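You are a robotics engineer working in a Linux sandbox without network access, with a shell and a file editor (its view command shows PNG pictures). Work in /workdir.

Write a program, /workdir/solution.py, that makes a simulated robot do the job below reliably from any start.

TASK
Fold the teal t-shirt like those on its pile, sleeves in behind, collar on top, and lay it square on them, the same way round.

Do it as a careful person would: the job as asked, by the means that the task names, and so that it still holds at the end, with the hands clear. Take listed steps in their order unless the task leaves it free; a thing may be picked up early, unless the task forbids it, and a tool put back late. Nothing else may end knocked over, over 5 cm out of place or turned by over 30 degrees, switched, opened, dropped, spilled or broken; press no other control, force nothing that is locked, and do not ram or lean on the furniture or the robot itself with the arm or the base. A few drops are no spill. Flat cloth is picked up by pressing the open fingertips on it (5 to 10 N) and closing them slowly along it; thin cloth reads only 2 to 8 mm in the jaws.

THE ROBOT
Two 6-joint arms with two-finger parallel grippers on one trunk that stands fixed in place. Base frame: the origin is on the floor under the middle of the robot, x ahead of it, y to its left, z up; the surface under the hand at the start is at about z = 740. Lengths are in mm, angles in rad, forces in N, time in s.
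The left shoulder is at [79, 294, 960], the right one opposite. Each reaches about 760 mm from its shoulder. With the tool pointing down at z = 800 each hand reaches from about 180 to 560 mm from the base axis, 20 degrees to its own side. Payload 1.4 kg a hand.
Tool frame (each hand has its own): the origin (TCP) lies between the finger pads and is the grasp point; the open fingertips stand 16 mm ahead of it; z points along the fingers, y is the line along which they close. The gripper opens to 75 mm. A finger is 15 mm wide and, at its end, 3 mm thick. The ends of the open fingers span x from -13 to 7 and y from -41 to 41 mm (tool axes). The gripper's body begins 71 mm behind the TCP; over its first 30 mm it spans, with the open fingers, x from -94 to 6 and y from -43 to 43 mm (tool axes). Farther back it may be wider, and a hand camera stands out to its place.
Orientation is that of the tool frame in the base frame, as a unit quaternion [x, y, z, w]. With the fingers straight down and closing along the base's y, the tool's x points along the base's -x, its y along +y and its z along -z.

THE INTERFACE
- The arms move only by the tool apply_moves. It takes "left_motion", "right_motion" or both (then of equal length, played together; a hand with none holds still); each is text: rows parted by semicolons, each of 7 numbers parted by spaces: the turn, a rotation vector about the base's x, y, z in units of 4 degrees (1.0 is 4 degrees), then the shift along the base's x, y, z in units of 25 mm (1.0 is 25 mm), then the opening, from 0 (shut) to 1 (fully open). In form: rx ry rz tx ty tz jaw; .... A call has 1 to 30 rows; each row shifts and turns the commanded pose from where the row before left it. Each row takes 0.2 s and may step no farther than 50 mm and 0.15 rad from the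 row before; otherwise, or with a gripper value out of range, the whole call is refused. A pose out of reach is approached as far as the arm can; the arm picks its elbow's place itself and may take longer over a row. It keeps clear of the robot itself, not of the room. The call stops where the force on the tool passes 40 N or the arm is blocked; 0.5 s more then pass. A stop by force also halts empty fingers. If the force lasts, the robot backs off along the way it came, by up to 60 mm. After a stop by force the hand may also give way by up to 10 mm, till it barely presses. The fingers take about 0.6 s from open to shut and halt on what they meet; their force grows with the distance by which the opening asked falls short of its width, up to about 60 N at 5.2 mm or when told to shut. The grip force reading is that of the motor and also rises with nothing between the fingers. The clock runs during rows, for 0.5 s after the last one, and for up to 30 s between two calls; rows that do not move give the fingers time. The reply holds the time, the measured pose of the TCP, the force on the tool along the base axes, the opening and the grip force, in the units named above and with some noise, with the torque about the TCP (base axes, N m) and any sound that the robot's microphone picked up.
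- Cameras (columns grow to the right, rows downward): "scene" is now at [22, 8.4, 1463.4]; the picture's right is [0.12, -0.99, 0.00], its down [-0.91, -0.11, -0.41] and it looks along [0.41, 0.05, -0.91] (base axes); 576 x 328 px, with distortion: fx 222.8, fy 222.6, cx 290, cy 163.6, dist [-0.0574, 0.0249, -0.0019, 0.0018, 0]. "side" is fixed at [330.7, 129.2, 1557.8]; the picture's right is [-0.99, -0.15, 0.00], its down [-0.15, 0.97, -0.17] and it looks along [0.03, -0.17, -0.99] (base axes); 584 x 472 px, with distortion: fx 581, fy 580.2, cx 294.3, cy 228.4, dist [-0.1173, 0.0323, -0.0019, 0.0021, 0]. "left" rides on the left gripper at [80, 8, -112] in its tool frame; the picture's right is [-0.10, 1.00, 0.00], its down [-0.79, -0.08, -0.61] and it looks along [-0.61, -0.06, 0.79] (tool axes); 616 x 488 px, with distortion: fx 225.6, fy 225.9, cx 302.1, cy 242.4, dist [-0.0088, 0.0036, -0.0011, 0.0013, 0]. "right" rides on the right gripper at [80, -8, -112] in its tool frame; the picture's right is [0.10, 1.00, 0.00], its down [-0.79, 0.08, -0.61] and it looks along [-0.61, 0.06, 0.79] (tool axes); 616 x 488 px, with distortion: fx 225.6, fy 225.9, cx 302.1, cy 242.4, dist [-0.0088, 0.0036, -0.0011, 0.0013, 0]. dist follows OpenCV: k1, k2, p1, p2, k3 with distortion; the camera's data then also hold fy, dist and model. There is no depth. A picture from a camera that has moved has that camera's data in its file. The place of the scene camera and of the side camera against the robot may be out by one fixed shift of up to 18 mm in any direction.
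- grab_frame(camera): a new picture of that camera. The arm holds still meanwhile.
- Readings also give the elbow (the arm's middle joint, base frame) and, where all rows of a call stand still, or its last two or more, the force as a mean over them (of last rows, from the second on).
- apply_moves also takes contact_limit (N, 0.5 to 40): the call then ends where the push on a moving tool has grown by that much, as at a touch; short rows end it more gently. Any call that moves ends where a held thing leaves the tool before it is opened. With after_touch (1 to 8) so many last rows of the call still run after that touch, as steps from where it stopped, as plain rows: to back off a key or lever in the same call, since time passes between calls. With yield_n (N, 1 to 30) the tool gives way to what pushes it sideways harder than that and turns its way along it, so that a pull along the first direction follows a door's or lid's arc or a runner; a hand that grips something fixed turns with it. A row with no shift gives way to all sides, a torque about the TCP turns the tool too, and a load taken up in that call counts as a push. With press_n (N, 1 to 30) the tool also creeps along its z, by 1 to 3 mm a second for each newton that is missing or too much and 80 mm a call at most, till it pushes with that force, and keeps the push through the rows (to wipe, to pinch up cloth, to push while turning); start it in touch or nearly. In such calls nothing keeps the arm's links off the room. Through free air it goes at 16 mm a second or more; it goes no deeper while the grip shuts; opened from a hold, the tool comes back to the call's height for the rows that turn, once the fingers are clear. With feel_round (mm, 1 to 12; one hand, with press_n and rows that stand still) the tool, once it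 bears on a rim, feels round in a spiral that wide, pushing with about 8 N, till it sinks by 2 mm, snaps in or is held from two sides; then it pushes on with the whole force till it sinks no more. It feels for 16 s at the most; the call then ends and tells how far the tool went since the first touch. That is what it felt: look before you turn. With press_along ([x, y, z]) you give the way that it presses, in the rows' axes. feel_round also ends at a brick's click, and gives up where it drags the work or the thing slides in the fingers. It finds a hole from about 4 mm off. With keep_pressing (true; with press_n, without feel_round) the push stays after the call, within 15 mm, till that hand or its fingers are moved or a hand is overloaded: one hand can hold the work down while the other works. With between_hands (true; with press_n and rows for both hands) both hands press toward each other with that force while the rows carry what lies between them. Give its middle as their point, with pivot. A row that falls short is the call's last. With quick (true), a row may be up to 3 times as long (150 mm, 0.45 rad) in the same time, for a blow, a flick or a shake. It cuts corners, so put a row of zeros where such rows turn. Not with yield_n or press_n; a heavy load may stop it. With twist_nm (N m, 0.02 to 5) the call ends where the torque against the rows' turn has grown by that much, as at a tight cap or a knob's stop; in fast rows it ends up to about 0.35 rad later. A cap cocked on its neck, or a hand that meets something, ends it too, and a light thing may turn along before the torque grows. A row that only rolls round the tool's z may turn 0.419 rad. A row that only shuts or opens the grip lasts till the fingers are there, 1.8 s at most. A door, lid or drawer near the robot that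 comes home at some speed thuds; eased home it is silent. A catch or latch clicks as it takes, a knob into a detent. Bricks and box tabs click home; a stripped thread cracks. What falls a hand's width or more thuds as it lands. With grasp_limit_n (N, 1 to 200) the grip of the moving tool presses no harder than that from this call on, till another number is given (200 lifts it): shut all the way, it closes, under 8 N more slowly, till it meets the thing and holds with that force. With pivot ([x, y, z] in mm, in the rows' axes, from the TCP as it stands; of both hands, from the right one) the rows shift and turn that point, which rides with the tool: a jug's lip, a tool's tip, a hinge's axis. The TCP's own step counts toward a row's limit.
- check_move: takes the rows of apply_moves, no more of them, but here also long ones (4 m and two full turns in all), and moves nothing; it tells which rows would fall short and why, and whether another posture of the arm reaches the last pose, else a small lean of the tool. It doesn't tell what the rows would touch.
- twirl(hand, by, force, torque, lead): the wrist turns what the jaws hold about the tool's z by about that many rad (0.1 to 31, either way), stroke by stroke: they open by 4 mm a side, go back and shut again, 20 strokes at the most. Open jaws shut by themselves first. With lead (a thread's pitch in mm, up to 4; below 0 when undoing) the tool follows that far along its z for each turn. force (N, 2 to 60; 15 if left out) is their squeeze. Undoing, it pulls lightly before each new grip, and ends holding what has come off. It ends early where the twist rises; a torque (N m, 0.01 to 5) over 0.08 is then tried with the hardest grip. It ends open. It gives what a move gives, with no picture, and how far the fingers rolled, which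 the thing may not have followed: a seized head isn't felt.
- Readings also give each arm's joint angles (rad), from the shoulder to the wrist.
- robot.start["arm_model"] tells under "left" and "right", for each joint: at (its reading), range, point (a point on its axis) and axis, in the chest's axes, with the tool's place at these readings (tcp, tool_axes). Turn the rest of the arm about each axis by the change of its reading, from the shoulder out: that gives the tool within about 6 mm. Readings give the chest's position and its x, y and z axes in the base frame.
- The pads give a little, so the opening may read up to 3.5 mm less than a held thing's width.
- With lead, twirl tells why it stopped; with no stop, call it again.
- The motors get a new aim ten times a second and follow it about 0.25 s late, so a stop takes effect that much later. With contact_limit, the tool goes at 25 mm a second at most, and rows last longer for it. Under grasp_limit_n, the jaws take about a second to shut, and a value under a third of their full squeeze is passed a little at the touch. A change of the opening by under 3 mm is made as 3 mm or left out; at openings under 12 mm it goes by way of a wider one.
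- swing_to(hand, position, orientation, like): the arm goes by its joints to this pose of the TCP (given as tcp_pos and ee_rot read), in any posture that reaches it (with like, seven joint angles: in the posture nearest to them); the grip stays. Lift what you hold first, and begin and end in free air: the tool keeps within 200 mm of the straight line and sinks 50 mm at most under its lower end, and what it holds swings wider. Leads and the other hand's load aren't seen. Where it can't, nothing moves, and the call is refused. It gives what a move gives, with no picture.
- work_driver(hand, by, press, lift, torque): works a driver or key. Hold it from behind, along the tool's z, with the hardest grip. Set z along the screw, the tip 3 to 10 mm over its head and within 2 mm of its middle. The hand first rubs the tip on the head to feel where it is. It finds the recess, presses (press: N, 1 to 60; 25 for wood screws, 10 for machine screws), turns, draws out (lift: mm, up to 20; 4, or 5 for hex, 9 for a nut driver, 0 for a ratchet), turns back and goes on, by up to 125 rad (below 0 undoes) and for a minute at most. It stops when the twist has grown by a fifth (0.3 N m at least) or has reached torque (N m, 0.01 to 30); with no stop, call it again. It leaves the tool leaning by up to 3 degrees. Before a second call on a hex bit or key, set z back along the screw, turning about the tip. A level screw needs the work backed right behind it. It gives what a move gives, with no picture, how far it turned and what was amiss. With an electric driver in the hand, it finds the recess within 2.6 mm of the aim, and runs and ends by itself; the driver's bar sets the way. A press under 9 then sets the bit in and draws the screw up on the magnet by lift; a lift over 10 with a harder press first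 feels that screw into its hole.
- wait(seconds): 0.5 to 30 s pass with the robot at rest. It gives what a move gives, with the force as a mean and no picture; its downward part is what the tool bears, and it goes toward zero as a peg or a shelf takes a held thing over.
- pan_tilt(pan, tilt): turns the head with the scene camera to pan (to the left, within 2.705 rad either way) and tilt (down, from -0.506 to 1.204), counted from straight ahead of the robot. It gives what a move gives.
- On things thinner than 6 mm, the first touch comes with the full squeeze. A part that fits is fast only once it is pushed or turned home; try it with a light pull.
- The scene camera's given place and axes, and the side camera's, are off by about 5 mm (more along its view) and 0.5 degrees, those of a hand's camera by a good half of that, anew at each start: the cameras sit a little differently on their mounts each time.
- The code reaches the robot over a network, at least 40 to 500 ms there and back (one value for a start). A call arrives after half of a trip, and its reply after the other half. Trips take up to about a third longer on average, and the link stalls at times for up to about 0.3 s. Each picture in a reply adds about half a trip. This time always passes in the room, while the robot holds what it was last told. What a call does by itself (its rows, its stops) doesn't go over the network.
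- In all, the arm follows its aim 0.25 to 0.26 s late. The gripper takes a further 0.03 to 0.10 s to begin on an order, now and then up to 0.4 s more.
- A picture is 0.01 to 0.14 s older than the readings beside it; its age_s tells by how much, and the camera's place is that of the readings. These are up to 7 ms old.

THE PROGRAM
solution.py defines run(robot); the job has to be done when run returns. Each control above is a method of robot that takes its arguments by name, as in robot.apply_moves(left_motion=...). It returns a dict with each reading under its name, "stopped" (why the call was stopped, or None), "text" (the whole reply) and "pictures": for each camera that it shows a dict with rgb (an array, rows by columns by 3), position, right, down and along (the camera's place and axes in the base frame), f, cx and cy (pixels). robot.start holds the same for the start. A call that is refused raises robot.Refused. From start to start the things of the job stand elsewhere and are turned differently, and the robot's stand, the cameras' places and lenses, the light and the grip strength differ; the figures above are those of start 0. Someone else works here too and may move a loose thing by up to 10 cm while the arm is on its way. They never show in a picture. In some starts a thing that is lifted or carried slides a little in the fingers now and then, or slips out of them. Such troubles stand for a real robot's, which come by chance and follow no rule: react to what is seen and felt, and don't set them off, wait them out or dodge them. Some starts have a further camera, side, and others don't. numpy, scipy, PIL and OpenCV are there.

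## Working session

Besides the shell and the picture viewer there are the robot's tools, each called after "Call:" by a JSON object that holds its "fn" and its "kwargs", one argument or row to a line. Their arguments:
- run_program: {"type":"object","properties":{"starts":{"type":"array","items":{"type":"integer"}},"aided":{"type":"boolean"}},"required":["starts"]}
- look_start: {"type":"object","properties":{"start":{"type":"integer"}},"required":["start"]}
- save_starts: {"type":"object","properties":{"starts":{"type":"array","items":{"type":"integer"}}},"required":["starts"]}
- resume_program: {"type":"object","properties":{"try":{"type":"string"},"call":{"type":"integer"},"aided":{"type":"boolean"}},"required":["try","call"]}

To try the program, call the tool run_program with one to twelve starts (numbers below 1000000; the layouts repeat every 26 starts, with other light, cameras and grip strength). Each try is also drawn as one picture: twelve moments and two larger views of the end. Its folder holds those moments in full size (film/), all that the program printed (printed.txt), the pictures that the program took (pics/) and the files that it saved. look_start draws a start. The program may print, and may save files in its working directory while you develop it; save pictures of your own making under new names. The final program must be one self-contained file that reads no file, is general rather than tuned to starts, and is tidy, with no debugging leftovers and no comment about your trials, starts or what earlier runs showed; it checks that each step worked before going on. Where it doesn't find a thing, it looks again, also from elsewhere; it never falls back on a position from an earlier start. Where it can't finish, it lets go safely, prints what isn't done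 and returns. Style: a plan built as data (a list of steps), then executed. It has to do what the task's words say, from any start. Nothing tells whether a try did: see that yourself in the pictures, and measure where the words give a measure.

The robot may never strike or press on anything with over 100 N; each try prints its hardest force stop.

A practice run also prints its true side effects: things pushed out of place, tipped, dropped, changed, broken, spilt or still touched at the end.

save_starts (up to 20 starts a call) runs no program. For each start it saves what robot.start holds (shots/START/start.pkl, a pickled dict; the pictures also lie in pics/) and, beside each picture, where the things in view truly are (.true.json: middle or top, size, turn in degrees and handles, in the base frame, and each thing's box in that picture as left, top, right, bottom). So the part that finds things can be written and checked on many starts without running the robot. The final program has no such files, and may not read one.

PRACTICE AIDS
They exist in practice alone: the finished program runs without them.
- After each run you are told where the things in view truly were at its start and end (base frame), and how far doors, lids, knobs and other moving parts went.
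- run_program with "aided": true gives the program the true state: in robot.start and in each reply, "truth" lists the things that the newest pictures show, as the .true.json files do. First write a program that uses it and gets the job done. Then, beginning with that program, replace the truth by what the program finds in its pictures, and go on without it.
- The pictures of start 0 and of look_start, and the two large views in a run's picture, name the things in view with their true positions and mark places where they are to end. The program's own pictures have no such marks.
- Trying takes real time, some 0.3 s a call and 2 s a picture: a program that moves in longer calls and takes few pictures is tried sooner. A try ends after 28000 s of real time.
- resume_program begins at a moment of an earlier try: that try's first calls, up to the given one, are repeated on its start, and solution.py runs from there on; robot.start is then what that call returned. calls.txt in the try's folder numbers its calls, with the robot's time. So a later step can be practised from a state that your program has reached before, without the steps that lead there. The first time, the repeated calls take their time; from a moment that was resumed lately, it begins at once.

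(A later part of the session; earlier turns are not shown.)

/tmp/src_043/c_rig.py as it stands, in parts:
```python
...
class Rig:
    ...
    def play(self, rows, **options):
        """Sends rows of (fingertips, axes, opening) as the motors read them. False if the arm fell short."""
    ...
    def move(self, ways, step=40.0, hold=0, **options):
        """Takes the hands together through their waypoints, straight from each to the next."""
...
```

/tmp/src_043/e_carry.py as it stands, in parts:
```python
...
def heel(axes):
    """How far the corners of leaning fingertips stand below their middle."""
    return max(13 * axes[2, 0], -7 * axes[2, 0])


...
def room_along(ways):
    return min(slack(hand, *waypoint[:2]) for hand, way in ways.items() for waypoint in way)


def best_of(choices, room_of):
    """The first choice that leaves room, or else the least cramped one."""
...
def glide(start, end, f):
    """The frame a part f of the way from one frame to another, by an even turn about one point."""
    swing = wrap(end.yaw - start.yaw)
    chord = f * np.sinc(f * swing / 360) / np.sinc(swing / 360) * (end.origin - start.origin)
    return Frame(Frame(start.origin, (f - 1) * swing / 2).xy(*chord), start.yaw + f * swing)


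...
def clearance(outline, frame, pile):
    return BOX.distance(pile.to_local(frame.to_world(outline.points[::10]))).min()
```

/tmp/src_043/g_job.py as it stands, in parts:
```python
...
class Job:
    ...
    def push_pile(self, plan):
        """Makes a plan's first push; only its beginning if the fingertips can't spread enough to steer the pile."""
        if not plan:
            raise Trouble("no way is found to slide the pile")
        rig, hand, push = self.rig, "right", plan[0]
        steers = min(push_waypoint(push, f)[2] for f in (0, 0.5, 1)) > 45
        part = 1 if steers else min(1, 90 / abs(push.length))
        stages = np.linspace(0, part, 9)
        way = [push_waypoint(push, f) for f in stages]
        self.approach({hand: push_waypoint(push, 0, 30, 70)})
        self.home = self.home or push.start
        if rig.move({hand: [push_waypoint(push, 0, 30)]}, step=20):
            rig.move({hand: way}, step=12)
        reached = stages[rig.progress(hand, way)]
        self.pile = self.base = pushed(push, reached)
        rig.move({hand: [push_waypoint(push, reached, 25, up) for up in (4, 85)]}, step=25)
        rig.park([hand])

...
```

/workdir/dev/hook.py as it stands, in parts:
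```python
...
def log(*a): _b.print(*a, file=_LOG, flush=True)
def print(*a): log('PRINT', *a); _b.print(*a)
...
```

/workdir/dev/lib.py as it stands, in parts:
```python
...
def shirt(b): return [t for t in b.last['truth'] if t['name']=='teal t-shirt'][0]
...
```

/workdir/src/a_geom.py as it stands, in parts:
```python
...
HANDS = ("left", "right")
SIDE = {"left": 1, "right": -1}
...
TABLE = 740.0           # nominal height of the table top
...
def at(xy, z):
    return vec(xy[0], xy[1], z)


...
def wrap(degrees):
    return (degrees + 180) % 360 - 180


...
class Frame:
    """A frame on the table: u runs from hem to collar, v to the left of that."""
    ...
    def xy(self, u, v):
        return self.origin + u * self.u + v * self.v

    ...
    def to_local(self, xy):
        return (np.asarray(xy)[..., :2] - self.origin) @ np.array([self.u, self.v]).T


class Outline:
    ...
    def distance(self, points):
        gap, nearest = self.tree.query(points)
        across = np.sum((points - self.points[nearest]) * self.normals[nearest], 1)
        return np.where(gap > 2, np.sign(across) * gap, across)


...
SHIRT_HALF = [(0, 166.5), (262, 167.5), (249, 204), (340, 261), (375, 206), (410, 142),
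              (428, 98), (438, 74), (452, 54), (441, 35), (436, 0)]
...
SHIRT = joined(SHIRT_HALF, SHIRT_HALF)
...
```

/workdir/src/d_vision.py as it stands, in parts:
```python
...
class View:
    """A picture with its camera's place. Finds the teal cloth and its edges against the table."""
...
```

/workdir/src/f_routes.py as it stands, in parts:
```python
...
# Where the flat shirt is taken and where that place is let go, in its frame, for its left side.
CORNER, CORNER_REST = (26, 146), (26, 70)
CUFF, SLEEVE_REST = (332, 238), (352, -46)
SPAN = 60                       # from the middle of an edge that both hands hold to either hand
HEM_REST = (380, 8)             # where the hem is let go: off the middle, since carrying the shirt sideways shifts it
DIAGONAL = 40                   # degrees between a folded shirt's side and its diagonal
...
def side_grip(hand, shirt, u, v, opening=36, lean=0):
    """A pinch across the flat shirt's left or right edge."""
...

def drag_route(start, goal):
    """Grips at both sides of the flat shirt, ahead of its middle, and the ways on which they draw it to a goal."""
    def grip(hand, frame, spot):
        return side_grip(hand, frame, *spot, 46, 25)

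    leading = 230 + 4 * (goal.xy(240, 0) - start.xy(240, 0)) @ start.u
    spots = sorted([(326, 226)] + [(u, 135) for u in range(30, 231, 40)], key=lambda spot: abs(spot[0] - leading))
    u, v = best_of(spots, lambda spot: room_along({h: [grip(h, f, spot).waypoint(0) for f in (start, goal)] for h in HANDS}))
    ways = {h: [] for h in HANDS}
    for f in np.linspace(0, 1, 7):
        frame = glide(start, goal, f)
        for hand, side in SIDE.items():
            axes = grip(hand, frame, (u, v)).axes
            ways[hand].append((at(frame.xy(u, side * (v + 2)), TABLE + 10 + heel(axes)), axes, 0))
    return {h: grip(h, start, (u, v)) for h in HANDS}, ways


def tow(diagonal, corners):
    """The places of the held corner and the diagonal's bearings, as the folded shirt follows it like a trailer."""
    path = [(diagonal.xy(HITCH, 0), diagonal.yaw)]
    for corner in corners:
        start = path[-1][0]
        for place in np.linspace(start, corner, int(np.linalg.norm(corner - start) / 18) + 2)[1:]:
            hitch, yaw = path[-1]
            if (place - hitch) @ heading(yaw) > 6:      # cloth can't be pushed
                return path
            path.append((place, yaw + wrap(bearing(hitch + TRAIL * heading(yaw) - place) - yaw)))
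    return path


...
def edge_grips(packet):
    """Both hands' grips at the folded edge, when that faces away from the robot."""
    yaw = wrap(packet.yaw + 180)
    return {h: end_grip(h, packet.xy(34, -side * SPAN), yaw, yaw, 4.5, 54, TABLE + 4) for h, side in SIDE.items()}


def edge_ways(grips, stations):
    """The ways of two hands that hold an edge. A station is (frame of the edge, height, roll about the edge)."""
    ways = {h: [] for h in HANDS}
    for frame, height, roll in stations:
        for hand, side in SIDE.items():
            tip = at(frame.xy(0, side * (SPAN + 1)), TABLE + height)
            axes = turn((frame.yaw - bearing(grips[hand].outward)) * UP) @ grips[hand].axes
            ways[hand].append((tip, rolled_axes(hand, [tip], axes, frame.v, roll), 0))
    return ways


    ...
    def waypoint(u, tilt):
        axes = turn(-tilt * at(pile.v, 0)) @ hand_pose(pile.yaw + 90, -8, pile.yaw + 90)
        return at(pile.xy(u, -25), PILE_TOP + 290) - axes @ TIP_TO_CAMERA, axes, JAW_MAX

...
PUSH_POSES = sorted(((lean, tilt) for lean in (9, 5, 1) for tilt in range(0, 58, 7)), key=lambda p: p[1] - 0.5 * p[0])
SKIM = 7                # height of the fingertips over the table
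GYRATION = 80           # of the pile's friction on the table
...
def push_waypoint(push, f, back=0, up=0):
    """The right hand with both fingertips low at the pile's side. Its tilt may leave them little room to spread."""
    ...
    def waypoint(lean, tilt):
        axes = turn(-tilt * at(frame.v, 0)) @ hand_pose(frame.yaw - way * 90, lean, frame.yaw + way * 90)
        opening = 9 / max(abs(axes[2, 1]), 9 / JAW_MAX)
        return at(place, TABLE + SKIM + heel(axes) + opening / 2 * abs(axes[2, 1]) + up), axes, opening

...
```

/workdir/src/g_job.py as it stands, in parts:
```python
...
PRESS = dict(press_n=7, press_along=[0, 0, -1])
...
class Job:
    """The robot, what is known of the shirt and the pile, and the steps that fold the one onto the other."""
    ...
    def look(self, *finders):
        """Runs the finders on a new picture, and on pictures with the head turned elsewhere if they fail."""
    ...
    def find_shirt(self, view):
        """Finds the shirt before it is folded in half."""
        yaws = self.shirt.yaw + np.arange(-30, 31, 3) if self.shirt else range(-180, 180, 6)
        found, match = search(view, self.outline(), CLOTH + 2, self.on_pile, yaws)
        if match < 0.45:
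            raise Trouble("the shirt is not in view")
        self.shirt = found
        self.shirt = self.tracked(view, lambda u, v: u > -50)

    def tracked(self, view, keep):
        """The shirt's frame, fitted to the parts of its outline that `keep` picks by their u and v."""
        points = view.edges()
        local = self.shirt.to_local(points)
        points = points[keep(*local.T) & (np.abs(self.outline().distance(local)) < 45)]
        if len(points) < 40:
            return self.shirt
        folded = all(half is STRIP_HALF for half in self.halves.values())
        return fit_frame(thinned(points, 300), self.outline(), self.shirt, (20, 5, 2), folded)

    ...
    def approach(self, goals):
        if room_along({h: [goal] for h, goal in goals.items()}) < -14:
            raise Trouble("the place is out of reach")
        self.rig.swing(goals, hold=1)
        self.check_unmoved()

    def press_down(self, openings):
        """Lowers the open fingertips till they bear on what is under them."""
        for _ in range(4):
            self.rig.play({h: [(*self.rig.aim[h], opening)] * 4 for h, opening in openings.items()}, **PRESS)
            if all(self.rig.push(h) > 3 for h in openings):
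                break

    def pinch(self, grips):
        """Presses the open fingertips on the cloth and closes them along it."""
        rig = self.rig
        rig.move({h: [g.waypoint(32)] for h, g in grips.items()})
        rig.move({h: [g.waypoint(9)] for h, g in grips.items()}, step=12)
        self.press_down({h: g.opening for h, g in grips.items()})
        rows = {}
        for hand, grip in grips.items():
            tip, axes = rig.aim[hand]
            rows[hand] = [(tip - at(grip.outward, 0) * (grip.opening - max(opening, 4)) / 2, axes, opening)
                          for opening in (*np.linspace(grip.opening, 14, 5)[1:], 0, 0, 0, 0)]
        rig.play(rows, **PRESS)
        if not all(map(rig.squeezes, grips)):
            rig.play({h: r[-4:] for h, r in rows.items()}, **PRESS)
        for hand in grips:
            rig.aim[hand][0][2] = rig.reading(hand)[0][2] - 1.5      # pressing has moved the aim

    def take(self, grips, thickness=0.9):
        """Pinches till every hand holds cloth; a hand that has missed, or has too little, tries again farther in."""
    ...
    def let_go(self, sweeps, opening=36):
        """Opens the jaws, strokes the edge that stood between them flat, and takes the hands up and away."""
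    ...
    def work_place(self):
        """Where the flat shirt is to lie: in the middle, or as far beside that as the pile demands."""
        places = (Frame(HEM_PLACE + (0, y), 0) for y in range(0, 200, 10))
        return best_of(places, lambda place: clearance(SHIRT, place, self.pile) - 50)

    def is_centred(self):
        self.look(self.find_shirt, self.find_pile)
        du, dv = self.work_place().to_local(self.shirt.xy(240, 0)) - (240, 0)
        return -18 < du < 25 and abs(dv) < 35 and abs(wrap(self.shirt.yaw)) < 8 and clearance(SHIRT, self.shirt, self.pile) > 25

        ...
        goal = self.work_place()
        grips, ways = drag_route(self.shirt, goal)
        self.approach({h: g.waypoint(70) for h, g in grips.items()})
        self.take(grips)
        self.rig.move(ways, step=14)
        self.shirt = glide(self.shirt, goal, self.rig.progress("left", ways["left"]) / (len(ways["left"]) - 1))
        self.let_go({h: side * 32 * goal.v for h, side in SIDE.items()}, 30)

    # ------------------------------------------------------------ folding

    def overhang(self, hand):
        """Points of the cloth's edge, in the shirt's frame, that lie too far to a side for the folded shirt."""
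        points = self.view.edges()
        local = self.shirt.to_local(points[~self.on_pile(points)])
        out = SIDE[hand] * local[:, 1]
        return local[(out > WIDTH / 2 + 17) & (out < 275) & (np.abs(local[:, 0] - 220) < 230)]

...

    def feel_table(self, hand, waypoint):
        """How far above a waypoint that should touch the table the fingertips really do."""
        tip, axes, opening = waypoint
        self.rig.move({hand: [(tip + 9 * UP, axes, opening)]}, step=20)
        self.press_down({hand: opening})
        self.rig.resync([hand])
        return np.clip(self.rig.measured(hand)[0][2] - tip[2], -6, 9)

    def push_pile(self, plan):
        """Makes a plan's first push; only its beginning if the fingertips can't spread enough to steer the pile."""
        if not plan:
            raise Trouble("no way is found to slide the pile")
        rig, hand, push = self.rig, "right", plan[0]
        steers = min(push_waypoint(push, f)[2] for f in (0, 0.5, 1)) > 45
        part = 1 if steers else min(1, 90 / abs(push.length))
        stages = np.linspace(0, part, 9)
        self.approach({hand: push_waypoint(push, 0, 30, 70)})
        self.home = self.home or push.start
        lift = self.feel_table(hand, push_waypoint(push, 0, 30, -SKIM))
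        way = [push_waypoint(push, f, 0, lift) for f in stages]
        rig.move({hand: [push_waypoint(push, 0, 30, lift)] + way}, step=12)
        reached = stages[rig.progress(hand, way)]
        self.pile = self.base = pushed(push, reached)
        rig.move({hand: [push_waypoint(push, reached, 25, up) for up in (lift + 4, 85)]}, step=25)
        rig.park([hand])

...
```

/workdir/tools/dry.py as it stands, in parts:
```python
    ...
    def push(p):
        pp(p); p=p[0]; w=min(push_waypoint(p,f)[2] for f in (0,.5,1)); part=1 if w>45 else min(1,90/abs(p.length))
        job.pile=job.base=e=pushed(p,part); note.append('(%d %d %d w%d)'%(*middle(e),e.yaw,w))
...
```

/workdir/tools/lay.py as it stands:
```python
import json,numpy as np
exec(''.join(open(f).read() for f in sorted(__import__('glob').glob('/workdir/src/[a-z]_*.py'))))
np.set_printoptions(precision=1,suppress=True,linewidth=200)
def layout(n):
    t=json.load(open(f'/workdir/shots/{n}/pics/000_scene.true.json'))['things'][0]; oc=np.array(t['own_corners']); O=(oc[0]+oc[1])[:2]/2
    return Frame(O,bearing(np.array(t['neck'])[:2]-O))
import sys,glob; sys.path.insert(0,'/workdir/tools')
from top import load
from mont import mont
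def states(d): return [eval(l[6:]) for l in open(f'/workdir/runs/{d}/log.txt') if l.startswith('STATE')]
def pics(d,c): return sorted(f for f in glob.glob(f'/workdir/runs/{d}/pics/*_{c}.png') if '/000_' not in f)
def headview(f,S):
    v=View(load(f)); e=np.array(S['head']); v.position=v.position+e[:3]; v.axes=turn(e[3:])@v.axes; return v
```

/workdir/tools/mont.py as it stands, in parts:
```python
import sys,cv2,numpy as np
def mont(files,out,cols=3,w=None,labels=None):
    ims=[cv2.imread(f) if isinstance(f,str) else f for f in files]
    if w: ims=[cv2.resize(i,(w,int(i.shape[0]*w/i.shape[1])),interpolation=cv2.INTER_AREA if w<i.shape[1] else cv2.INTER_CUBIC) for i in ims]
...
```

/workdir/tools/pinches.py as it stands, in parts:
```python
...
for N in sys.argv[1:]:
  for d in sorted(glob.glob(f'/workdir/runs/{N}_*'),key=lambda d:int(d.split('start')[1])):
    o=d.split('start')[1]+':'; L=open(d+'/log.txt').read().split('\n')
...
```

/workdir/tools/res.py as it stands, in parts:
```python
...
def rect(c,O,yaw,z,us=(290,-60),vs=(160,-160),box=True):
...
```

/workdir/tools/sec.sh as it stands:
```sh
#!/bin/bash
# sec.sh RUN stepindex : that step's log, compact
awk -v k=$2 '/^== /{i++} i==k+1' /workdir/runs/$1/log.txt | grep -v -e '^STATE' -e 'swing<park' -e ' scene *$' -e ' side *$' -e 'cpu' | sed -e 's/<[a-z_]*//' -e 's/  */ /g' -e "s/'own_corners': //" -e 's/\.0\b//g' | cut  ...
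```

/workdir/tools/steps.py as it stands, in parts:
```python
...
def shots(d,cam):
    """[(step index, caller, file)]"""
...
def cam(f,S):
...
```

```bash
cd /workdir && python3 tools/pinches.py 045; tools/sec.sh 045_start25 6 330 | sed -n 1,12p; tools/sec.sh 045_start15 9 230 | grep -v truth
```

```text
11: |. l3.3/r3.3 |. l1.9 |. l1.6! |. r2.2 |. r1.8 |. l4.0/r3.8 |. l7.0 |.. |. l6.8/r7.6 |..S.S
12: |. l2.7/r2.7 |. l0.9 l3.0 |. l1.5 |. r1.9 |. r1.7 |. l4.2/r5.1 |. l4.2 |.... |. l6.3/r6.8 |.
14: |. l2.7/r2.6 |. l2.9. l2.2 |. l1.9 |. r1.4!. r0.0 r2.2 |. r1.4 |.!.!.!.!.
15: |. l3.1/r2.8 |. l1.9 |. l1.6 |. r0.0 r4.7 |. r1.9 |. l4.3/r4.3 |. l5.6 |. |. l7.8/r7.1 |.
16: |. l2.1/r3.2 |. l3.2 |. l1.8 |. r1.8 |. r1.6 |. l5.1/r2.3 |. l6.4 |. |. l7.1/r7.1 |.
17: |. l2.9/r3.1 |. l1.9 |. l1.7 |. r2.3 |. r2.5 |.!. l3.4/r0.0 r0.0 r0.0 r0.0!. l5.7/r3.1 |. l5.7 |. |. l6.7/r6.7 |.
19: |. l2.7/r4.2.S l2.3/r0.0 r0.0 r0.0 r0.0! |. l2.3 |. l1.7 |. r2.1 |. r1.9 |.!.!.!.!.
21: |. l2.5/r2.5 |. l2.5 |. l2.5 |. r2.5 |. r1.8 |. l5.4/r4.7 |. l5.0 |. |. l6.1/r7.6 |.
22: |. l2.3/r2.7 |. l2.1 |. l1.7 |. r1.7 |. r1.9 |. l5.1/r4.8 |. l6.8 |. |. l6.5/r7.4 |.
23: |. l2.6/r2.6 |. l2.1 |. l2.1 |. r2.3 |. r1.3 |.!.!.!.!.
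24: |. l2.5/r2.4 |. l2.4 |. l2.6 |. r1.9 |. r2.2 |. l2.8/r3.7 |. l6.5 |.S |. l6.4/r7.4 |.
25: |. l2.8/r2.8 |. l2.5 |. l2.5 |. r0.0 r4.3 |. r1.6 |.!.!.!.!.
== fold the hem up to the collar
 done? False
 est shirt [241. -13.] 4; pile [ 422. -428.] -27; base [ 435. -431.] -29
 truth {[[257, -22, 757], [244, 18, 746], [589, -39, 753], [595, 59, 756]], 'neck': [666, 22, 742], 'top_z': 767}
 truth pile [428, -429, 771] -25
 truth pile [437, -425, 750] -28
[114] swing t=161 |l24 [236 52 810] e[-7 8 -4] F[-3 2 -1] w39.7 g1 |r24 [269 -88 818] e[ 17 -16 2] F[ 3 -2 1] w39.4 g0 A6 q[0.75, 0.06, 0, 2.4, 0.32, 1.32, -0.79] want[0.81, 0.06, 2.42, 0.3, 0.28, -0.83]
 >> right hand out of reach, approached as far as the arm can: row 23 (row 23: the arm would meet the other arm; short by 20 mm and 0.087 rad)
[115] swing t=162 |r2 [269 -88 818] e[ 17 -16 2] F[ 2 -2 0] w39.4 g0 A6 q[0.75, 0.06, 0, 2.4, 0.32, 1.32, -0.79] want[0.81, 0.06, 2.42, 0.3, 0.28, -0.83]
 >> right hand out of reach, approached as far as the arm can: row 1 (row 1: the arm would meet the other arm; short by 23 mm and 0.105 rad)
[116] swing t=162 |r2 [269 -88 817] e[ 17 -16 1] F[ 3 -2 -0] w39.4 g0 A6 q[0.75, 0.06, 0, 2.4, 0.32, 1.32, -0.79] want[0.81, 0.06, 2.42, 0.3, 0.28, -0.83]
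 >> right hand out of reach, approached as far as the arm can: row 1 (row 1: the arm would meet the other arm; short by 23 mm and 0.105 rad)
== lay the shirt on the pile
 done? False
 est shirt [244. -5.] -1; packet [503. 80.] -177; pile [ 444. -163.] 12; base [ 456. -161.] 11; home [ 442. -402.] -16
[154] swing t=235 |l24 [492 139 813] e[-1 -1 -4] F[-1 -0 1] w53.6 g0 |r24 [498 15 814] e[-1 -0 -3] F[-3 -1 -0] w53.9 g0
[156] pinch t=236 |l1 [492 139 776] e[-1 -0 -3] F[-0 0 1] w53.6 g0 |r1 [498 15 777] e[-1 -1 -2] F[-3 -2 1] w53.9 g0
[157] pinch t=237 |l2 [492 139 754] e[-1 -0 -2] F[-1 0 2] w53.6 g0 |r2 [498 15 755] e[-1 -1 -1] F[0 0 1] w53.9 g0
[158] press_down t=238 |l4 [491 138 748] e[-2 -1 -8] F[-0 0 5] w53.6 g0 |r4 [498 17 748] e[-1 1 -8] F[ 2 -1 7] w53.9 g0
[159] pinch t=240 |l8 [477 133 748] e[ 8 -5 -8] F[3 1 9] w7.8 g16 |r8 [482 23 750] e[ 8 5 -7] F[ 1 -1 8] w7.1 g8
[160] carry t=248 |l30 [640 -79 869] e[-2 -1 -6] F[-3 1 2] w6.8 g12 |r30 [ 662 -197 868] e[-4 1 -7] F[2 0 0] w3.7 g54
[161] carry t=249 |l2 [637 -62 870] e[-1 -2 -5] F[-1 1 -0] w7.1 g11 |r2 [ 660 -180 868] e[-3 1 -7] F[ 2 -0 0] w3.7 g54
[162] lay_on_pile t=255 |l27 [ 344 -126 803] e[ 7 -3 0] F[ 2 -1 2] w7.1 g12 |r27 [ 365 -240 800] e[ 2 2 -3] F[1 0 1] w3.4 g54
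[163] let_go t=256 |l1 [ 340 -124 801] e[ 3 -1 -2] F[ 1 -0 0] w36 g0 |r1 [ 362 -241 798] e[-1 1 -5] F[ 0 1 -0] w35.6 g0
[164] let_go t=258 |l9 [ 305 -129 883] e[-0 1 -5] F[ 0 1 -1] w36 g0 |r9 [ 328 -249 883] e[-2 0 -5] F[-0 0 0] w35.6 g0
[166] swing t=270 |r26 [ 454 -123 931] e[-2 0 -6] F[-0 -0 -1] w74.4 g0
[167] hand_view right
 done? True
 est shirt [244. -5.] -1; packet [503. 80.] -177; pile [ 444. -163.] 12; base [ 456. -161.] 11; home [ 442. -402.] -16
 est shirt [244. -5.] -1; packet [503. 80.] -177; pile [ 444. -163.] 12; base [ 456. -161.] 11; home [ 442. -402.] -16
```

```bash
cd /workdir && S=16,21,11,24,22,23,12,14,17,19,15,25; python3 tools/zoom.py 045 $S '[5]' && python3 -c "
import cv2,numpy as np,os
b=cv2.imread('view/a.png');a=np.hstack([cv2.imread(f'runs/045_start{s}/top1.png') if os.path.exists(f'runs/045_start{s}/top1.png') else np.zeros((320,280,3),np.uint8) for s in ($S)])
for i in range(12): cv2.rectangle(a,(46+280*i,46),(234+280*i,275),(0,0,255),1)
im=np.vstack([b,a]);k=.55;cv2.imwrite('view/a.png',cv2.resize(im,None,fx=k,fy=k,interpolation=cv2.INTER_AREA))"
```

```text
(no output)
```

View /workdir/view/a.png

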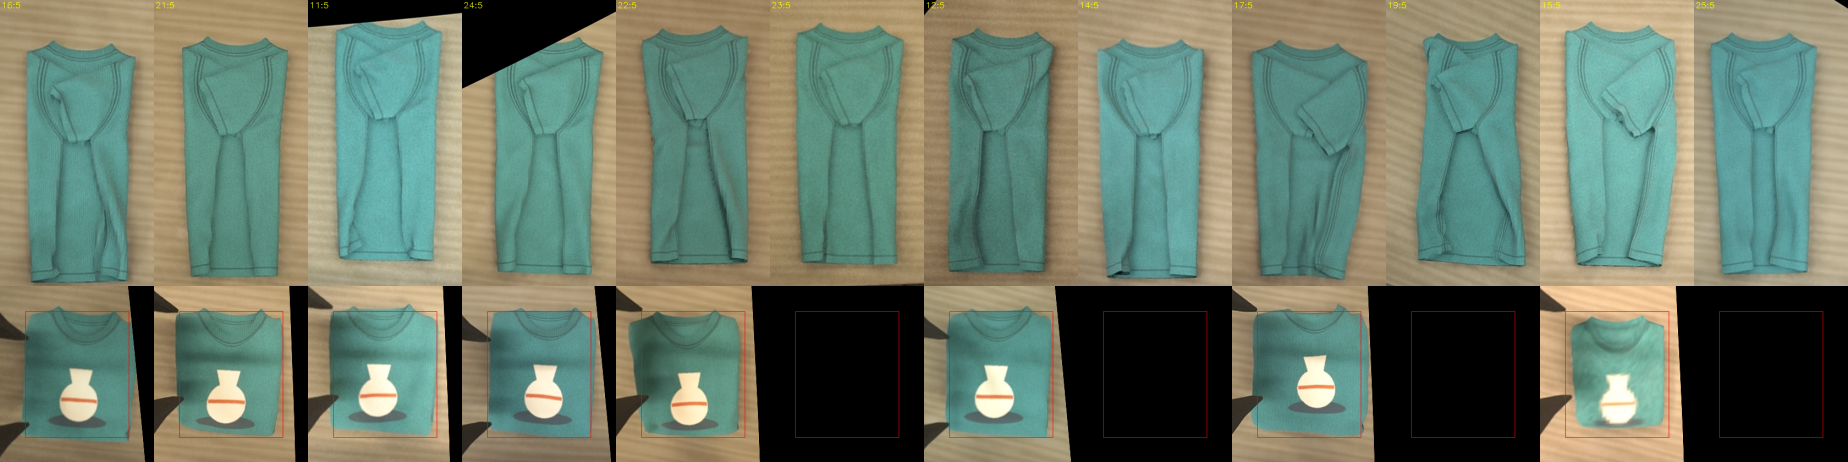

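```bash
cd /workdir && ls runs/045_start15/film runs/045_start15/pics | tail -42 | tr '\n' ' '; sed -n '/^\[162\]/,/^\[167\]/p' runs/045_start15/log.txt | cut -c1-250; grep -n "^16[2-6]" runs/045_start15/calls.txt | cut -c1-200
```

```text
142_side.json 142_side.png 143_scene.json 143_scene.png 145_scene.json 145_scene.png 157_scene.json 157_scene.png 158_scene.json 158_scene.png 160_side.json 160_side.png 161_scene.json 161_scene.png 163_scene.json 163_scene.png 170_scene.json 170_scene.png 171_scene.json 171_scene.png 173_side.json 173_side.png 174_scene.json 174_scene.png 176_scene.json 176_scene.png 190_right.json 190_right.png 192_scene.json 192_scene.png 194_side.json 194_side.png 195_scene.json 195_scene.png 197_scene.json 197_scene.png 204_scene.json 204_scene.png 205_scene.json 205_scene.png 207_side.json 207_side.png [162] lay_on_pile<_lay  t=255 |l27 [ 344 -126  803] e[ 7 -3  0] F[ 2 -1  2] w7.1 g12 |r27 [ 365 -240  800] e[ 2  2 -3] F[1 0 1] w3.4 g54
[163] let_go<lay_on_pile  t=256 |l1 [ 340 -124  801] e[ 3 -1 -2] F[ 1 -0  0] w36.0 g0 |r1 [ 362 -241  798] e[-1  1 -5] F[ 0  1 -0] w35.6 g0
[164] let_go<lay_on_pile  t=258 |l9 [ 305 -129  883] e[-0  1 -5] F[ 0  1 -1] w36.0 g0 |r9 [ 328 -249  883] e[-2  0 -5] F[-0  0  0] w35.6 g0
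[165] swing<park  t=264 |l25 [281 456 946] e[ 0  1 -4] F[ 0  1 -1] w40.0 g0 |r25 [ 142 -557  945] e[-1  0 -5] F[-1  2  0] w39.4 g0
[166] swing<top_outline  t=270 |r26 [ 454 -123  931] e[-2  0 -6] F[-0 -0 -1] w74.4 g0
[167] hand_view<top_outline right
162:162 254.6 s apply_moves
163:163 255.7 s apply_moves
164:164 258.1 s apply_moves
165:165 263.8 s apply_moves
166:166 269.6 s apply_moves
```

```bash
cd /workdir && ls runs/045_start15/film | tr '\n' ' '; python3 -c "
import cv2,numpy as np,glob
a=cv2.imread('runs/045_start15/pics/192_scene.png');b=cv2.imread('runs/045_start15/pics/194_side.png');F=sorted(glob.glob('runs/045_start15/film/*.png'))
c=cv2.imread(F[-3]);print(c.shape,F[-3])
h=360;cv2.imwrite('view/a.png',np.hstack([cv2.resize(x,(x.shape[1]*h//x.shape[0],h)) for x in (a,b,c)]))"
```

```text
00_0s.png 01_35s.png 02_57s.png 03_91s.png 04_126s.png 05_151s.png 06_178s.png 07_208s.png 08_227s.png 09_248s.png 10_283s.png 11_300s.png (400, 640, 3) runs/045_start15/film/09_248s.png
```

View /workdir/view/a.png

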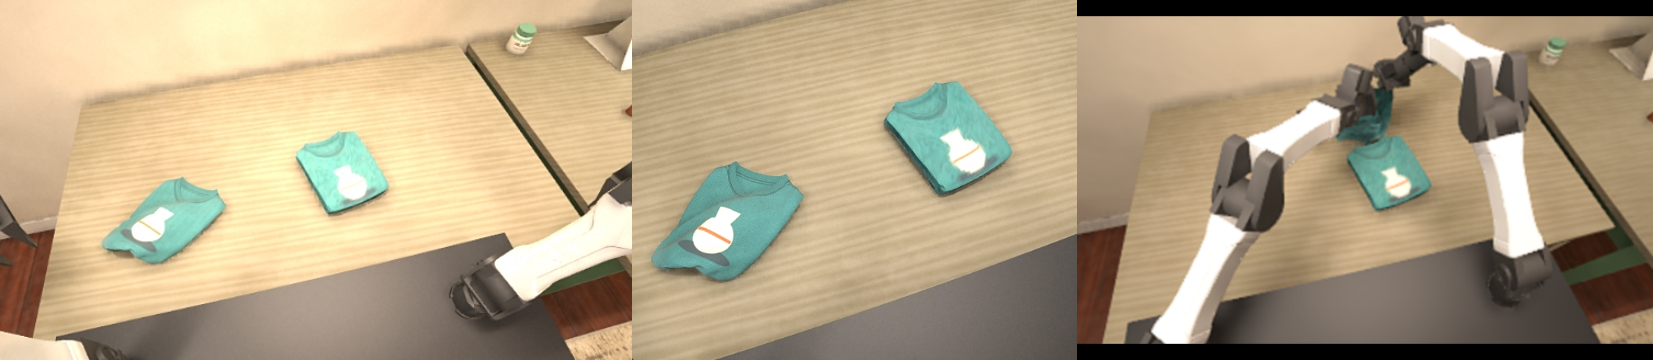

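```bash
cd /workdir && cat > tools/touch.py <<'E'
# touch.py NNN : z of the fingertips at each press, less the aim's z before (9 above nominal)
import re,glob,sys
for d in sorted(glob.glob(f'/workdir/runs/{sys.argv[1]}_*'),key=lambda d:int(d.split('start')[1])):
    o=d.split('start')[1]+':'; L=open(d+'/log.txt').read().split('\n')
    for i,l in enumerate(L):
        if l.startswith('== '): o+=' |'
        if re.match(r'\[\d+\] press_down',l) and not re.match(r'\[\d+\] press_down',L[i+1]):
            o+=' '+'/'.join(m[1]+'%+d'%(int(m[3])+9) for m in re.finditer(r'\|([lr])4 \[.*?(\d+)\] e\[.*?(-?\d+)\]',l))
    print(o)
E
python3 tools/touch.py 045; grep -h -B1 ' STOP .*force' runs/045_start{11,24,19}/log.txt | sed 's/ q\[.*STOP/ STOP/' | cut -c1-230
```

```text
11: | | l-3/r-3 | l+1 | l-3 | r-2 | r-4 | l+4/r+0 | l+0 | r-1 r-2 | l-3/r-2 | r-4 r-4 r-2
12: | | l+0/r-3 | l+1 l+1 | l+0 | r-1 | r-2 | l+1/r+1 | l+2 | r-3 r-4 r-5 r-5 | l+0/r-2 | r-3
14: | | l-4/r-2 | l+0 l+0 | l-3 | r-2 r-3 r-3 | r-3 |
15: | | l+0/r+0 | l+1 | l-1 | r+2 r+1 | r-1 | l+2/r+0 | l+1 | r-1 | l+1/r+1 | r-1
16: | | l+2/r+0 | l+0 | l-2 | r+1 | r+0 | l+1/r+0 | l+0 | r+4 | l-1/r+3 | r+2
17: | | l-1/r+1 | l-2 | l-6 | r+2 | r+0 | l+35/r+0 l+26/r-10 l+17/r-19 l+9/r-29 r+8 r+7 r+8 r+8 r+5 r+9 r+9 r+9 r+8 r+9 r+9 r+9 l+2/r+0 | l+0 | r+1 | l-4/r+3 | r+0
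19: | | l+1/r+2 l+1/r+0 r+1 r+1 r+2 | l+2 | l+2 | r+4 | r+0 |
21: | | l+2/r+1 | l+3 | l+3 | r-1 | r-3 | l+1/r+1 | l+4 | r-2 | l+4/r-1 | r-2
22: | | l+0/r+1 | l+0 | l+0 | r+1 | r-4 | l-2/r+5 | l+2 | r-5 | l+0/r-1 | r-3
23: | | l+1/r+1 | l+3 | l+2 | r-1 | r-1 |
24: | | l+1/r+2 | l+0 | l-1 | r+2 | r+1 | l+3/r+1 | l+1 | r+0 | l+0/r+1 | r+1
25: | | l-5/r+0 | l-1 | l-4 | r-1 r+0 | r-3 |
[191] press_down<feel_table  t=304 |r4 [ 427 -152  738] e[ -2   0 -13] F[-1  0  6] w74.8 g0
[192] push_pile<return_pile  t=310 |r28 [ 326 -285  742] e[ 46 129  -1] F[ 2  3 20] w74.7 g0 A23 STOP stopped in row 23 (right hand): the force on the tool passed its limit at 47 N (the readings are from after the stop); the comma
--
[199] press_down<feel_table  t=324 |r4 [ 324 -266  740] e[ -8  -5 -11] F[-3  5 11] w74.7 g0
[200] push_pile<return_pile  t=329 |r21 [ 290 -380  742] e[ 5 33 -5] F[ 0  5 16] w74.7 g0 A9 STOP stopped in row 21 (right hand): the force on the tool passed its limit at 42 N (the readings are from after the stop); the commanded
--
[141] press_down<feel_table  t=216 |r4 [ 382 -506  742] e[-2 -2 -9] F[-1  0  6] w74.5 g0
[142] push_pile<fetch_pile  t=222 |r28 [ 396 -306  744] e[ 14 -53  -6] F[-0 -0  4] w74.4 g0 A10 STOP stopped in row 28 (right hand): the force on the tool passed its limit at 40 N (the readings are from after the stop); the comman
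--
[43] press_down<pinch  t=62 |l4 [526 271 744] e[ 1 -1 -8] F[-3  1  8] w45.6 g0 |r4 [ 585 -222  743] e[-1  1 -9] F[-3  0  8] w46.0 g0
[44] pinch<take  t=64 |l8 [535 256 746] e[ 8  5 -5] F[0 1 2] w2.3 g50 |r8 [ 586 -214  744] e[  2 -12  -8] F[-0  0 -0] w0.0 g0 STOP stopped in row 6 (right hand): the force on the tool passed its limit at 40 N (the readings are fro
```

```bash
cd /workdir && tools/sec.sh 045_start19 1 200 | grep -v -e 'truth pile' -e press_down | head -24; python3 - <<'E'
exec(open('/workdir/tools/steps.py').read().split("if __name__")[0])
d='045_start19'; S=states(d)[0]; L=[f for k,w,f in shots(d,'scene') if k==1]; print(len(L))
mont([top(cam(f,S),745,(180,800),(-340,420),2.2,grid=False) for f in (L[0],L[2],L[-1])],'/workdir/view/a.png',3,None,['a','b','c'])
E
```

```text
== draw the shirt within reach
 done? False
 est shirt [265. 15.] 23; pile [ 397. -374.] 15; base [ 405. -371.] 12
 truth {[[334, -143, 742], [203, 163, 742], [488, 379, 743], [687, -85, 743]], 'neck': [668, 182, 742], 'top_z': 748}
[28] swing t=37 |l18 [341 220 812] e[ 1 -0 -1] F[-1 0 1] w46 g0 |r18 [464 -69 814] e[-1 1 1] F[-1 -0 0] w46 g0
[30] pinch t=38 |l1 [341 219 775] e[ 1 -1 1] F[ 1 -0 1] w46 g0 |r1 [464 -70 777] e[-2 1 2] F[-0 -0 1] w46 g0
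[31] pinch t=39 |l2 [341 219 752] e[ 1 -1 0] F[1 0 0] w46 g0 |r2 [464 -70 753] e[-1 1 1] F[ 1 -0 1] w46 g0
[33] pinch t=43 |l8 [352 203 745] e[ 3 2 -7] F[-0 2 10] w2.7 g6 |r8 [464 -50 746] e[ 7 1 -6] F[-1 -1 7] w4.2 g11
[34] centre_shirt t=46 |l13 [402 137 753] e[-0 0 -0] F[-1 2 1] w2.5 g6 |r13 [ 404 -134 749] e[ 2 3 -4] F[ 0 -0 1] w4.2 g11
[35] let_go t=48 |l1 [402 136 753] e[-0 -1 -0] F[ 0 -1 -0] w29.6 g0 |r1 [ 402 -135 749] e[-0 2 -4] F[-1 0 0] w30 g0
[36] let_go t=50 |l9 [403 170 837] e[ 1 1 -1] F[-0 -0 -0] w29.6 g0 |r9 [ 400 -169 831] e[-2 0 -6] F[ 1 -1 -1] w30 g0
 done? False
 est shirt [232. -15.] 7; pile [ 397. -374.] 15; base [ 405. -371.] 12
 truth {[[262, -176, 742], [260, 157, 742], [542, 269, 742], [622, -186, 741]], 'neck': [629, 78, 742], 'top_z': 769}
[39] swing t=58 |l17 [525 272 812] e[-0 -0 -1] F[ 1 -0 0] w45.6 g0 |r17 [ 583 -222 809] e[-3 0 -4] F[-2 -1 0] w46.2 g0
[41] pinch t=59 |l1 [525 272 775] e[ 0 -0 0] F[-0 0 1] w45.6 g0 |r1 [ 584 -221 771] e[-2 1 -4] F[-2 -0 0] w46.2 g0
[42] pinch t=60 |l2 [525 271 752] e[ 0 -1 0] F[0 0 0] w45.6 g0 |r2 [ 585 -221 748] e[-1 1 -3] F[ 1 -1 0] w46.2 g0
[44] pinch t=64 |l8 [535 256 746] e[ 8 5 -5] F[0 1 2] w2.3 g50 |r8 [ 586 -214 744] e[ 2 -12 -8] F[-0 0 -0] w0 g0 STOP stopped in row 6 (right hand): the force on the tool passed its limit at 40 N (the
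[45] pinch t=65 |l4 [530 252 745] e[ 2 1 -7] F[-2 1 8] w2.3 g50 |r4 [ 582 -202 743] e[-1 -0 -9] F[-3 -1 7] w0 g0
[46] take t=66 |r4 [ 582 -199 767] e[-1 2 -4] F[ 2 1 -1] w30 g0
[47] pinch t=68 |r1 [ 585 -216 771] e[-1 1 -4] F[ 1 1 -0] w46 g0
[48] pinch t=69 |r2 [ 584 -215 750] e[-1 1 -2] F[-3 -1 0] w46 g0
[50] pinch t=73 |r8 [ 585 -211 743] e[ 3 -15 -9] F[-0 -5 8] w0 g39 A4 q[0.18, 1, 0, 1.27, 0.45, 1.61, -0.04] want[0.19, 0.98, 1.26, 0.47, 0.01, -0.02]
[51] take t=74 |r4 [ 581 -196 767] e[-1 -0 -5] F[ 2 0 -2] w30 g0
6
```

View /workdir/view/a.png

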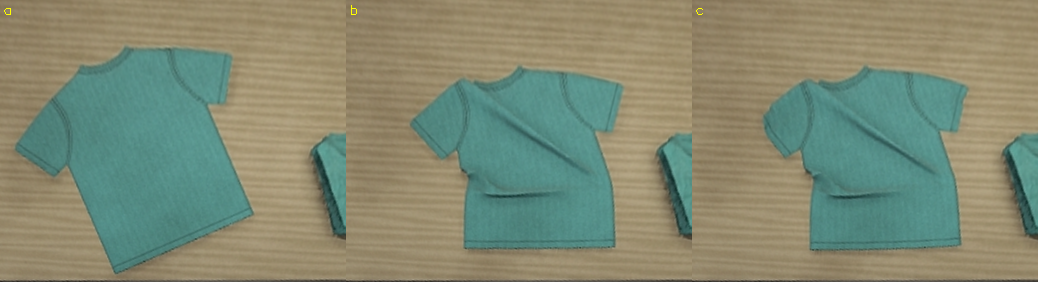

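```bash
cd /workdir && python3 - <<'E'
def sub(p,*pairs):
    s=open(p).read()
    for a,b in pairs:
        assert s.count(a)==1,(p,a,s.count(a))
        s=s.replace(a,b)
    open(p,'w').write(s)
s=open('src/f_routes.py').read()
a=s.index("def drag_route("); b=s.index("def tow(")
s=s[:a]+'''def drag_grip(hand, shirt, spot):
    return side_grip(hand, shirt, *spot, 46, 25)


def drag_spot(start, goal, wish):
    """Where both hands can hold the flat shirt's sides to draw it to a goal, as near to the wished u as can be."""
    def room_at(spot):
        return room_along({h: [drag_grip(h, frame, spot).waypoint(0) for frame in (start, goal)] for h in HANDS})

    spots = [ENDS[1]] + [(u, 135) for u in range(30, 231, 40)]
    return best_of(sorted(spots, key=lambda spot: abs(spot[0] - wish)), room_at)


def drag_way(hand, start, goal, spot):
    """The way, just over the table, on which a hand draws its side of the shirt from one frame to another."""
    way = []
    for f in np.linspace(0, 1, 7):
        frame = glide(start, goal, f)
        axes = drag_grip(hand, frame, spot).axes
        way.append((at(frame.xy(spot[0], SIDE[hand] * (spot[1] + 2)), TABLE + 10 + heel(axes)), axes, 0))
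    return way


'''+s[b:]
open('src/f_routes.py','w').write(s)
sub('src/f_routes.py',
("CORNER, CORNER_REST = (26, 146), (26, 70)\nCUFF, SLEEVE_REST = (332, 238), (352, -46)\nSPAN = 60                       # from the middle of an edge that both hands hold to either hand\n",
 "CORNER, CORNER_REST = (26, 146), (30, 70)\nCUFF, SLEEVE_REST = (332, 238), (350, -47)\nENDS = [(30, 135), (326, 226)]  # where it is held at its hem and at its sleeves to draw it flat\nHEM_SPAN, EDGE_SPAN = 67, 60    # from the middle of the hem, or of the folded edge, to either hand\n"),
("-side * SPAN","-side * EDGE_SPAN"),("(SPAN + 1)","(EDGE_SPAN + 1)"),("SKIM = 7  ","SKIM = 10 "))
s=open('src/g_job.py').read()
a=s.index("    def is_centred("); b=s.index("    # ------------------------------------------------------------ folding")
s=s[:a]+'''    def part_frame(self, hand, spot):
        """The flat shirt's frame as the outline round one spot tells it. It differs where the shirt is wrinkled."""
        return self.tracked(self.view, lambda u, v: np.hypot(u - spot[0], SIDE[hand] * v - spot[1]) < 170)

    def strayed(self, frame, spot):
        """How far a spot, on the worse of the two sides, lies from its place in a frame."""
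        places = {h: (spot[0], side * spot[1]) for h, side in SIDE.items()}
        return max(np.linalg.norm(self.part_frame(h, spot).xy(*place) - frame.xy(*place)) for h, place in places.items())

    def is_flat(self):
        return all(self.strayed(self.shirt, end) < 14 for end in ENDS)

    def is_centred(self):
        self.look(self.find_shirt, self.find_pile)
        du, dv = self.work_place().to_local(self.shirt.xy(240, 0)) - (240, 0)
        placed = -14 < du < 25 and abs(dv) < 35 and abs(wrap(self.shirt.yaw)) < 8
        return placed and clearance(SHIRT, self.shirt, self.pile) > 25 and self.is_flat()

    def centre_shirt(self):
        """Draws the shirt by the end that leads; a wrinkled one by the end that is most out of place."""
        goal = self.work_place()
        if self.is_flat():
            wish = 230 + 4 * (goal.xy(240, 0) - self.shirt.xy(240, 0)) @ self.shirt.u
        else:
            wish = max(ENDS, key=lambda end: self.strayed(goal, end))[0]
        spot = drag_spot(self.shirt, goal, wish)
        starts = {h: self.part_frame(h, spot) for h in HANDS}
        grips = {h: drag_grip(h, starts[h], spot) for h in HANDS}
        self.approach({h: g.waypoint(70) for h, g in grips.items()})
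        self.take(grips)
        self.rig.move({h: drag_way(h, starts[h], goal, spot) for h in HANDS}, step=14)
        self.let_go({h: side * 32 * goal.v for h, side in SIDE.items()}, 30)

'''+s[b:]
a=s.index("    def feel_table("); b=s.index("    def push_pile(")
s=s[:a]+s[b:]
s=s.replace("side * SPAN","side * HEM_SPAN")
open('src/g_job.py','w').write(s)
sub('src/g_job.py',
("""        lift = self.feel_table(hand, push_waypoint(push, 0, 30, -SKIM))
        way = [push_waypoint(push, f, 0, lift) for f in stages]
        rig.move({hand: [push_waypoint(push, 0, 30, lift)] + way}, step=12)
""","""        way = [push_waypoint(push, f) for f in stages]
        if rig.move({hand: [push_waypoint(push, 0, 30)]}, step=20):
            rig.move({hand: way}, step=12)
"""),("(lift + 4, 85)","(4, 85)"),
("distance(local)) < 45)]","distance(local)) < 55)]"),
("yaws = self.shirt.yaw + np.arange(-30, 31, 3)","yaws = self.shirt.yaw + np.arange(-39, 40, 3)"),
("""        self.press_down({h: g.opening for h, g in grips.items()})
""","""        for _ in range(4):
            rig.play({h: [(*rig.aim[h], g.opening)] * 4 for h, g in grips.items()}, **PRESS)
            if all(rig.push(h) > 3 for h in grips):
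                break
"""))
s=open('src/g_job.py').read()
a=s.index("    def press_down("); b=s.index("    def pinch(")
open('src/g_job.py','w').write(s[:a]+s[b:])
E
./build.sh; head -12 tools/lay.py; cat > tools/flat.py <<'E'
exec(open('/workdir/tools/steps.py').read().split("if __name__")[0])
def one(d):
    S=states(d)[0]; o=d
    for k,w,f in shots(d,'scene'):
        if k==1 and 'look' in w:
            job=Job.__new__(Job); job.halves={h:SHIRT_HALF for h in HANDS}; job.shirt=None; job.pile=Frame(S['pile'][:2],S['pile'][2]); job.view=View(cam(f,S)); job.find_shirt(job.view)
            o+=' | y%.0f %.0f %.0f'%(job.shirt.yaw,*[job.strayed(job.shirt,e) for e in ENDS])
    return o
from multiprocessing import Pool
for o in Pool().imap(one,sorted(d.split('/')[-1] for N in sys.argv[1:] for d in glob.glob(f'/workdir/runs/{N}_*'))): print(o.replace('_start',':'),end='   ')
E
python3 tools/flat.py 040 043 044 045 | fold -w 200
```

```text
import json,numpy as np
exec(''.join(open(f).read() for f in sorted(__import__('glob').glob('/workdir/src/[a-z]_*.py'))))
np.set_printoptions(precision=1,suppress=True,linewidth=200)
def layout(n):
    t=json.load(open(f'/workdir/shots/{n}/pics/000_scene.true.json'))['things'][0]; oc=np.array(t['own_corners']); O=(oc[0]+oc[1])[:2]/2
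    return Frame(O,bearing(np.array(t['neck'])[:2]-O))
import sys,glob; sys.path.insert(0,'/workdir/tools')
from top import load
from mont import mont
def states(d): return [eval(l[6:]) for l in open(f'/workdir/runs/{d}/log.txt') if l.startswith('STATE')]
def pics(d,c): return sorted(f for f in glob.glob(f'/workdir/runs/{d}/pics/*_{c}.png') if '/000_' not in f)
def headview(f,S):
040:0 | y1 0 2   040:10 | y4 0 1 | y1 1 7   040:13 | y11 0 2 | y-5 355 11   040:18 | y-16 0 1 | y-4 28 3   040:2 | y23 0 1 | y-1 39 6   040:20 | y-19 1 2 | y1 21 3   040:3 | y7 1 2 | y0 0 6   040:4 | 
y11 0 2 | y0 18 4   040:5 | y-3 0 2 | y0 19 12   040:6 | y-8 2 1 | y0 1 7   040:7 | y2 0 2 | y7 33 14 | y1 9 5   040:8 | y-3 0 2   043:11 | y-4 0 2   043:12 | y4 0 2 | y0 0 6   043:14 | y-9 0 1 | y-0 
1 6   043:15 | y16 1 2 | y-1 1 6   043:16 | y11 0 2 | y-1 13 2   043:17 | y17 0 1 | y4 29 12   043:19 | y23 0 1 | y8 47 3 | y1 5 11   043:21 | y-11 0 2 | y3 33 18   043:22 | y15 0 2 | y2 36 15   043:2
3 | y-22 0 2 | y-4 20 2   043:24 | y3 0 1 | y3 1 11   043:25 | y-13 0 2 | y-1 1 7   044:11 | y-4 0 2   044:12 | y4 0 2 | y0 1 6   044:14 | y-9 0 1 | y-0 1 7   044:15 | y16 1 2 | y-1 1 6   044:16 | y11
 1 2 | y-1 17 2   044:17 | y17 0 1 | y4 28 12   044:19 | y23 0 1 | y9 46 17 | y1 8 3   044:21 | y-11 0 1 | y4 35 20 | y-0 6 9   044:22 | y15 1 2 | y1 30 12   044:23 | y-22 0 2 | y-4 23 3   044:24 | y3
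 0 1 | y1 22 10   044:25 | y-13 0 2 | y-2 1 8   045:11 | y-4 0 2 | y-1 1 8   045:12 | y4 0 2 | y1 1 6   045:14 | y-9 0 1 | y-1 1 6   045:15 | y16 1 2 | y-1 1 6   045:16 | y11 1 2 | y-1 12 2   045:17 |
 y17 1 2 | y3 30 12   045:19 | y23 0 1 | y7 41 40 | y7 26 36   045:21 | y-11 0 2 | y3 34 19   045:22 | y15 0 1 | y-2 3 51   045:23 | y-22 0 1 | y-4 19 2   045:24 | y3 0 1 | y1 23 7   045:25 | y-13 0 2
 | y-2 1 8   
```

```bash
cd /workdir && cat > tools/flat2.py <<'E'
exec(open('/workdir/tools/steps.py').read().split("if __name__")[0])
from res import rect
R=[]
for d in sys.argv[1:]:
    d=d.replace(':','_start'); S=states(d)[1]; f=[f for k,w,f in shots(d,'scene') if k==1 and 'look' in w][-1]
    job=Job.__new__(Job); job.halves={h:SHIRT_HALF for h in HANDS}; job.shirt=None; job.pile=Frame(S['pile'][:2],S['pile'][2]); job.view=View(cam(f,S)); job.find_shirt(job.view)
    g=[f for k,w,f in shots(d,'side') if k==1]
    im=rect(cam(f,S),job.shirt.origin,job.shirt.yaw,742,(480,-50),(290,-290),box=False); px=lambda p:np.round(np.c_[290-p[:,1],480-p[:,0]]).astype(np.int32)
    cv2.polylines(im,[px(SHIRT.corners)],True,(0,0,255),1)
    for h,s in SIDE.items():
        for e in ENDS: cv2.circle(im,px(job.shirt.to_local(job.part_frame(h,e).xy(e[0],s*e[1]))[None])[0],5,(0,255,255),2); cv2.circle(im,px(np.array([[e[0],s*e[1]]]))[0],3,(0,0,255),-1)
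    cv2.putText(im,d.replace('_start',':'),(2,24),0,.9,(0,255,255),2); R.append(im)
n=4; R+=[0*R[0]]*(-len(R)%n); im=np.vstack([np.hstack(R[i:i+n]) for i in range(0,len(R),n)]); cv2.imwrite('/workdir/view/a.png',cv2.resize(im,None,fx=.6,fy=.6,interpolation=cv2.INTER_AREA))
E
python3 tools/flat2.py 045:17 045:21 045:22 045:23 045:24 040:2 040:5 043:22
```

```text
(no output)
```

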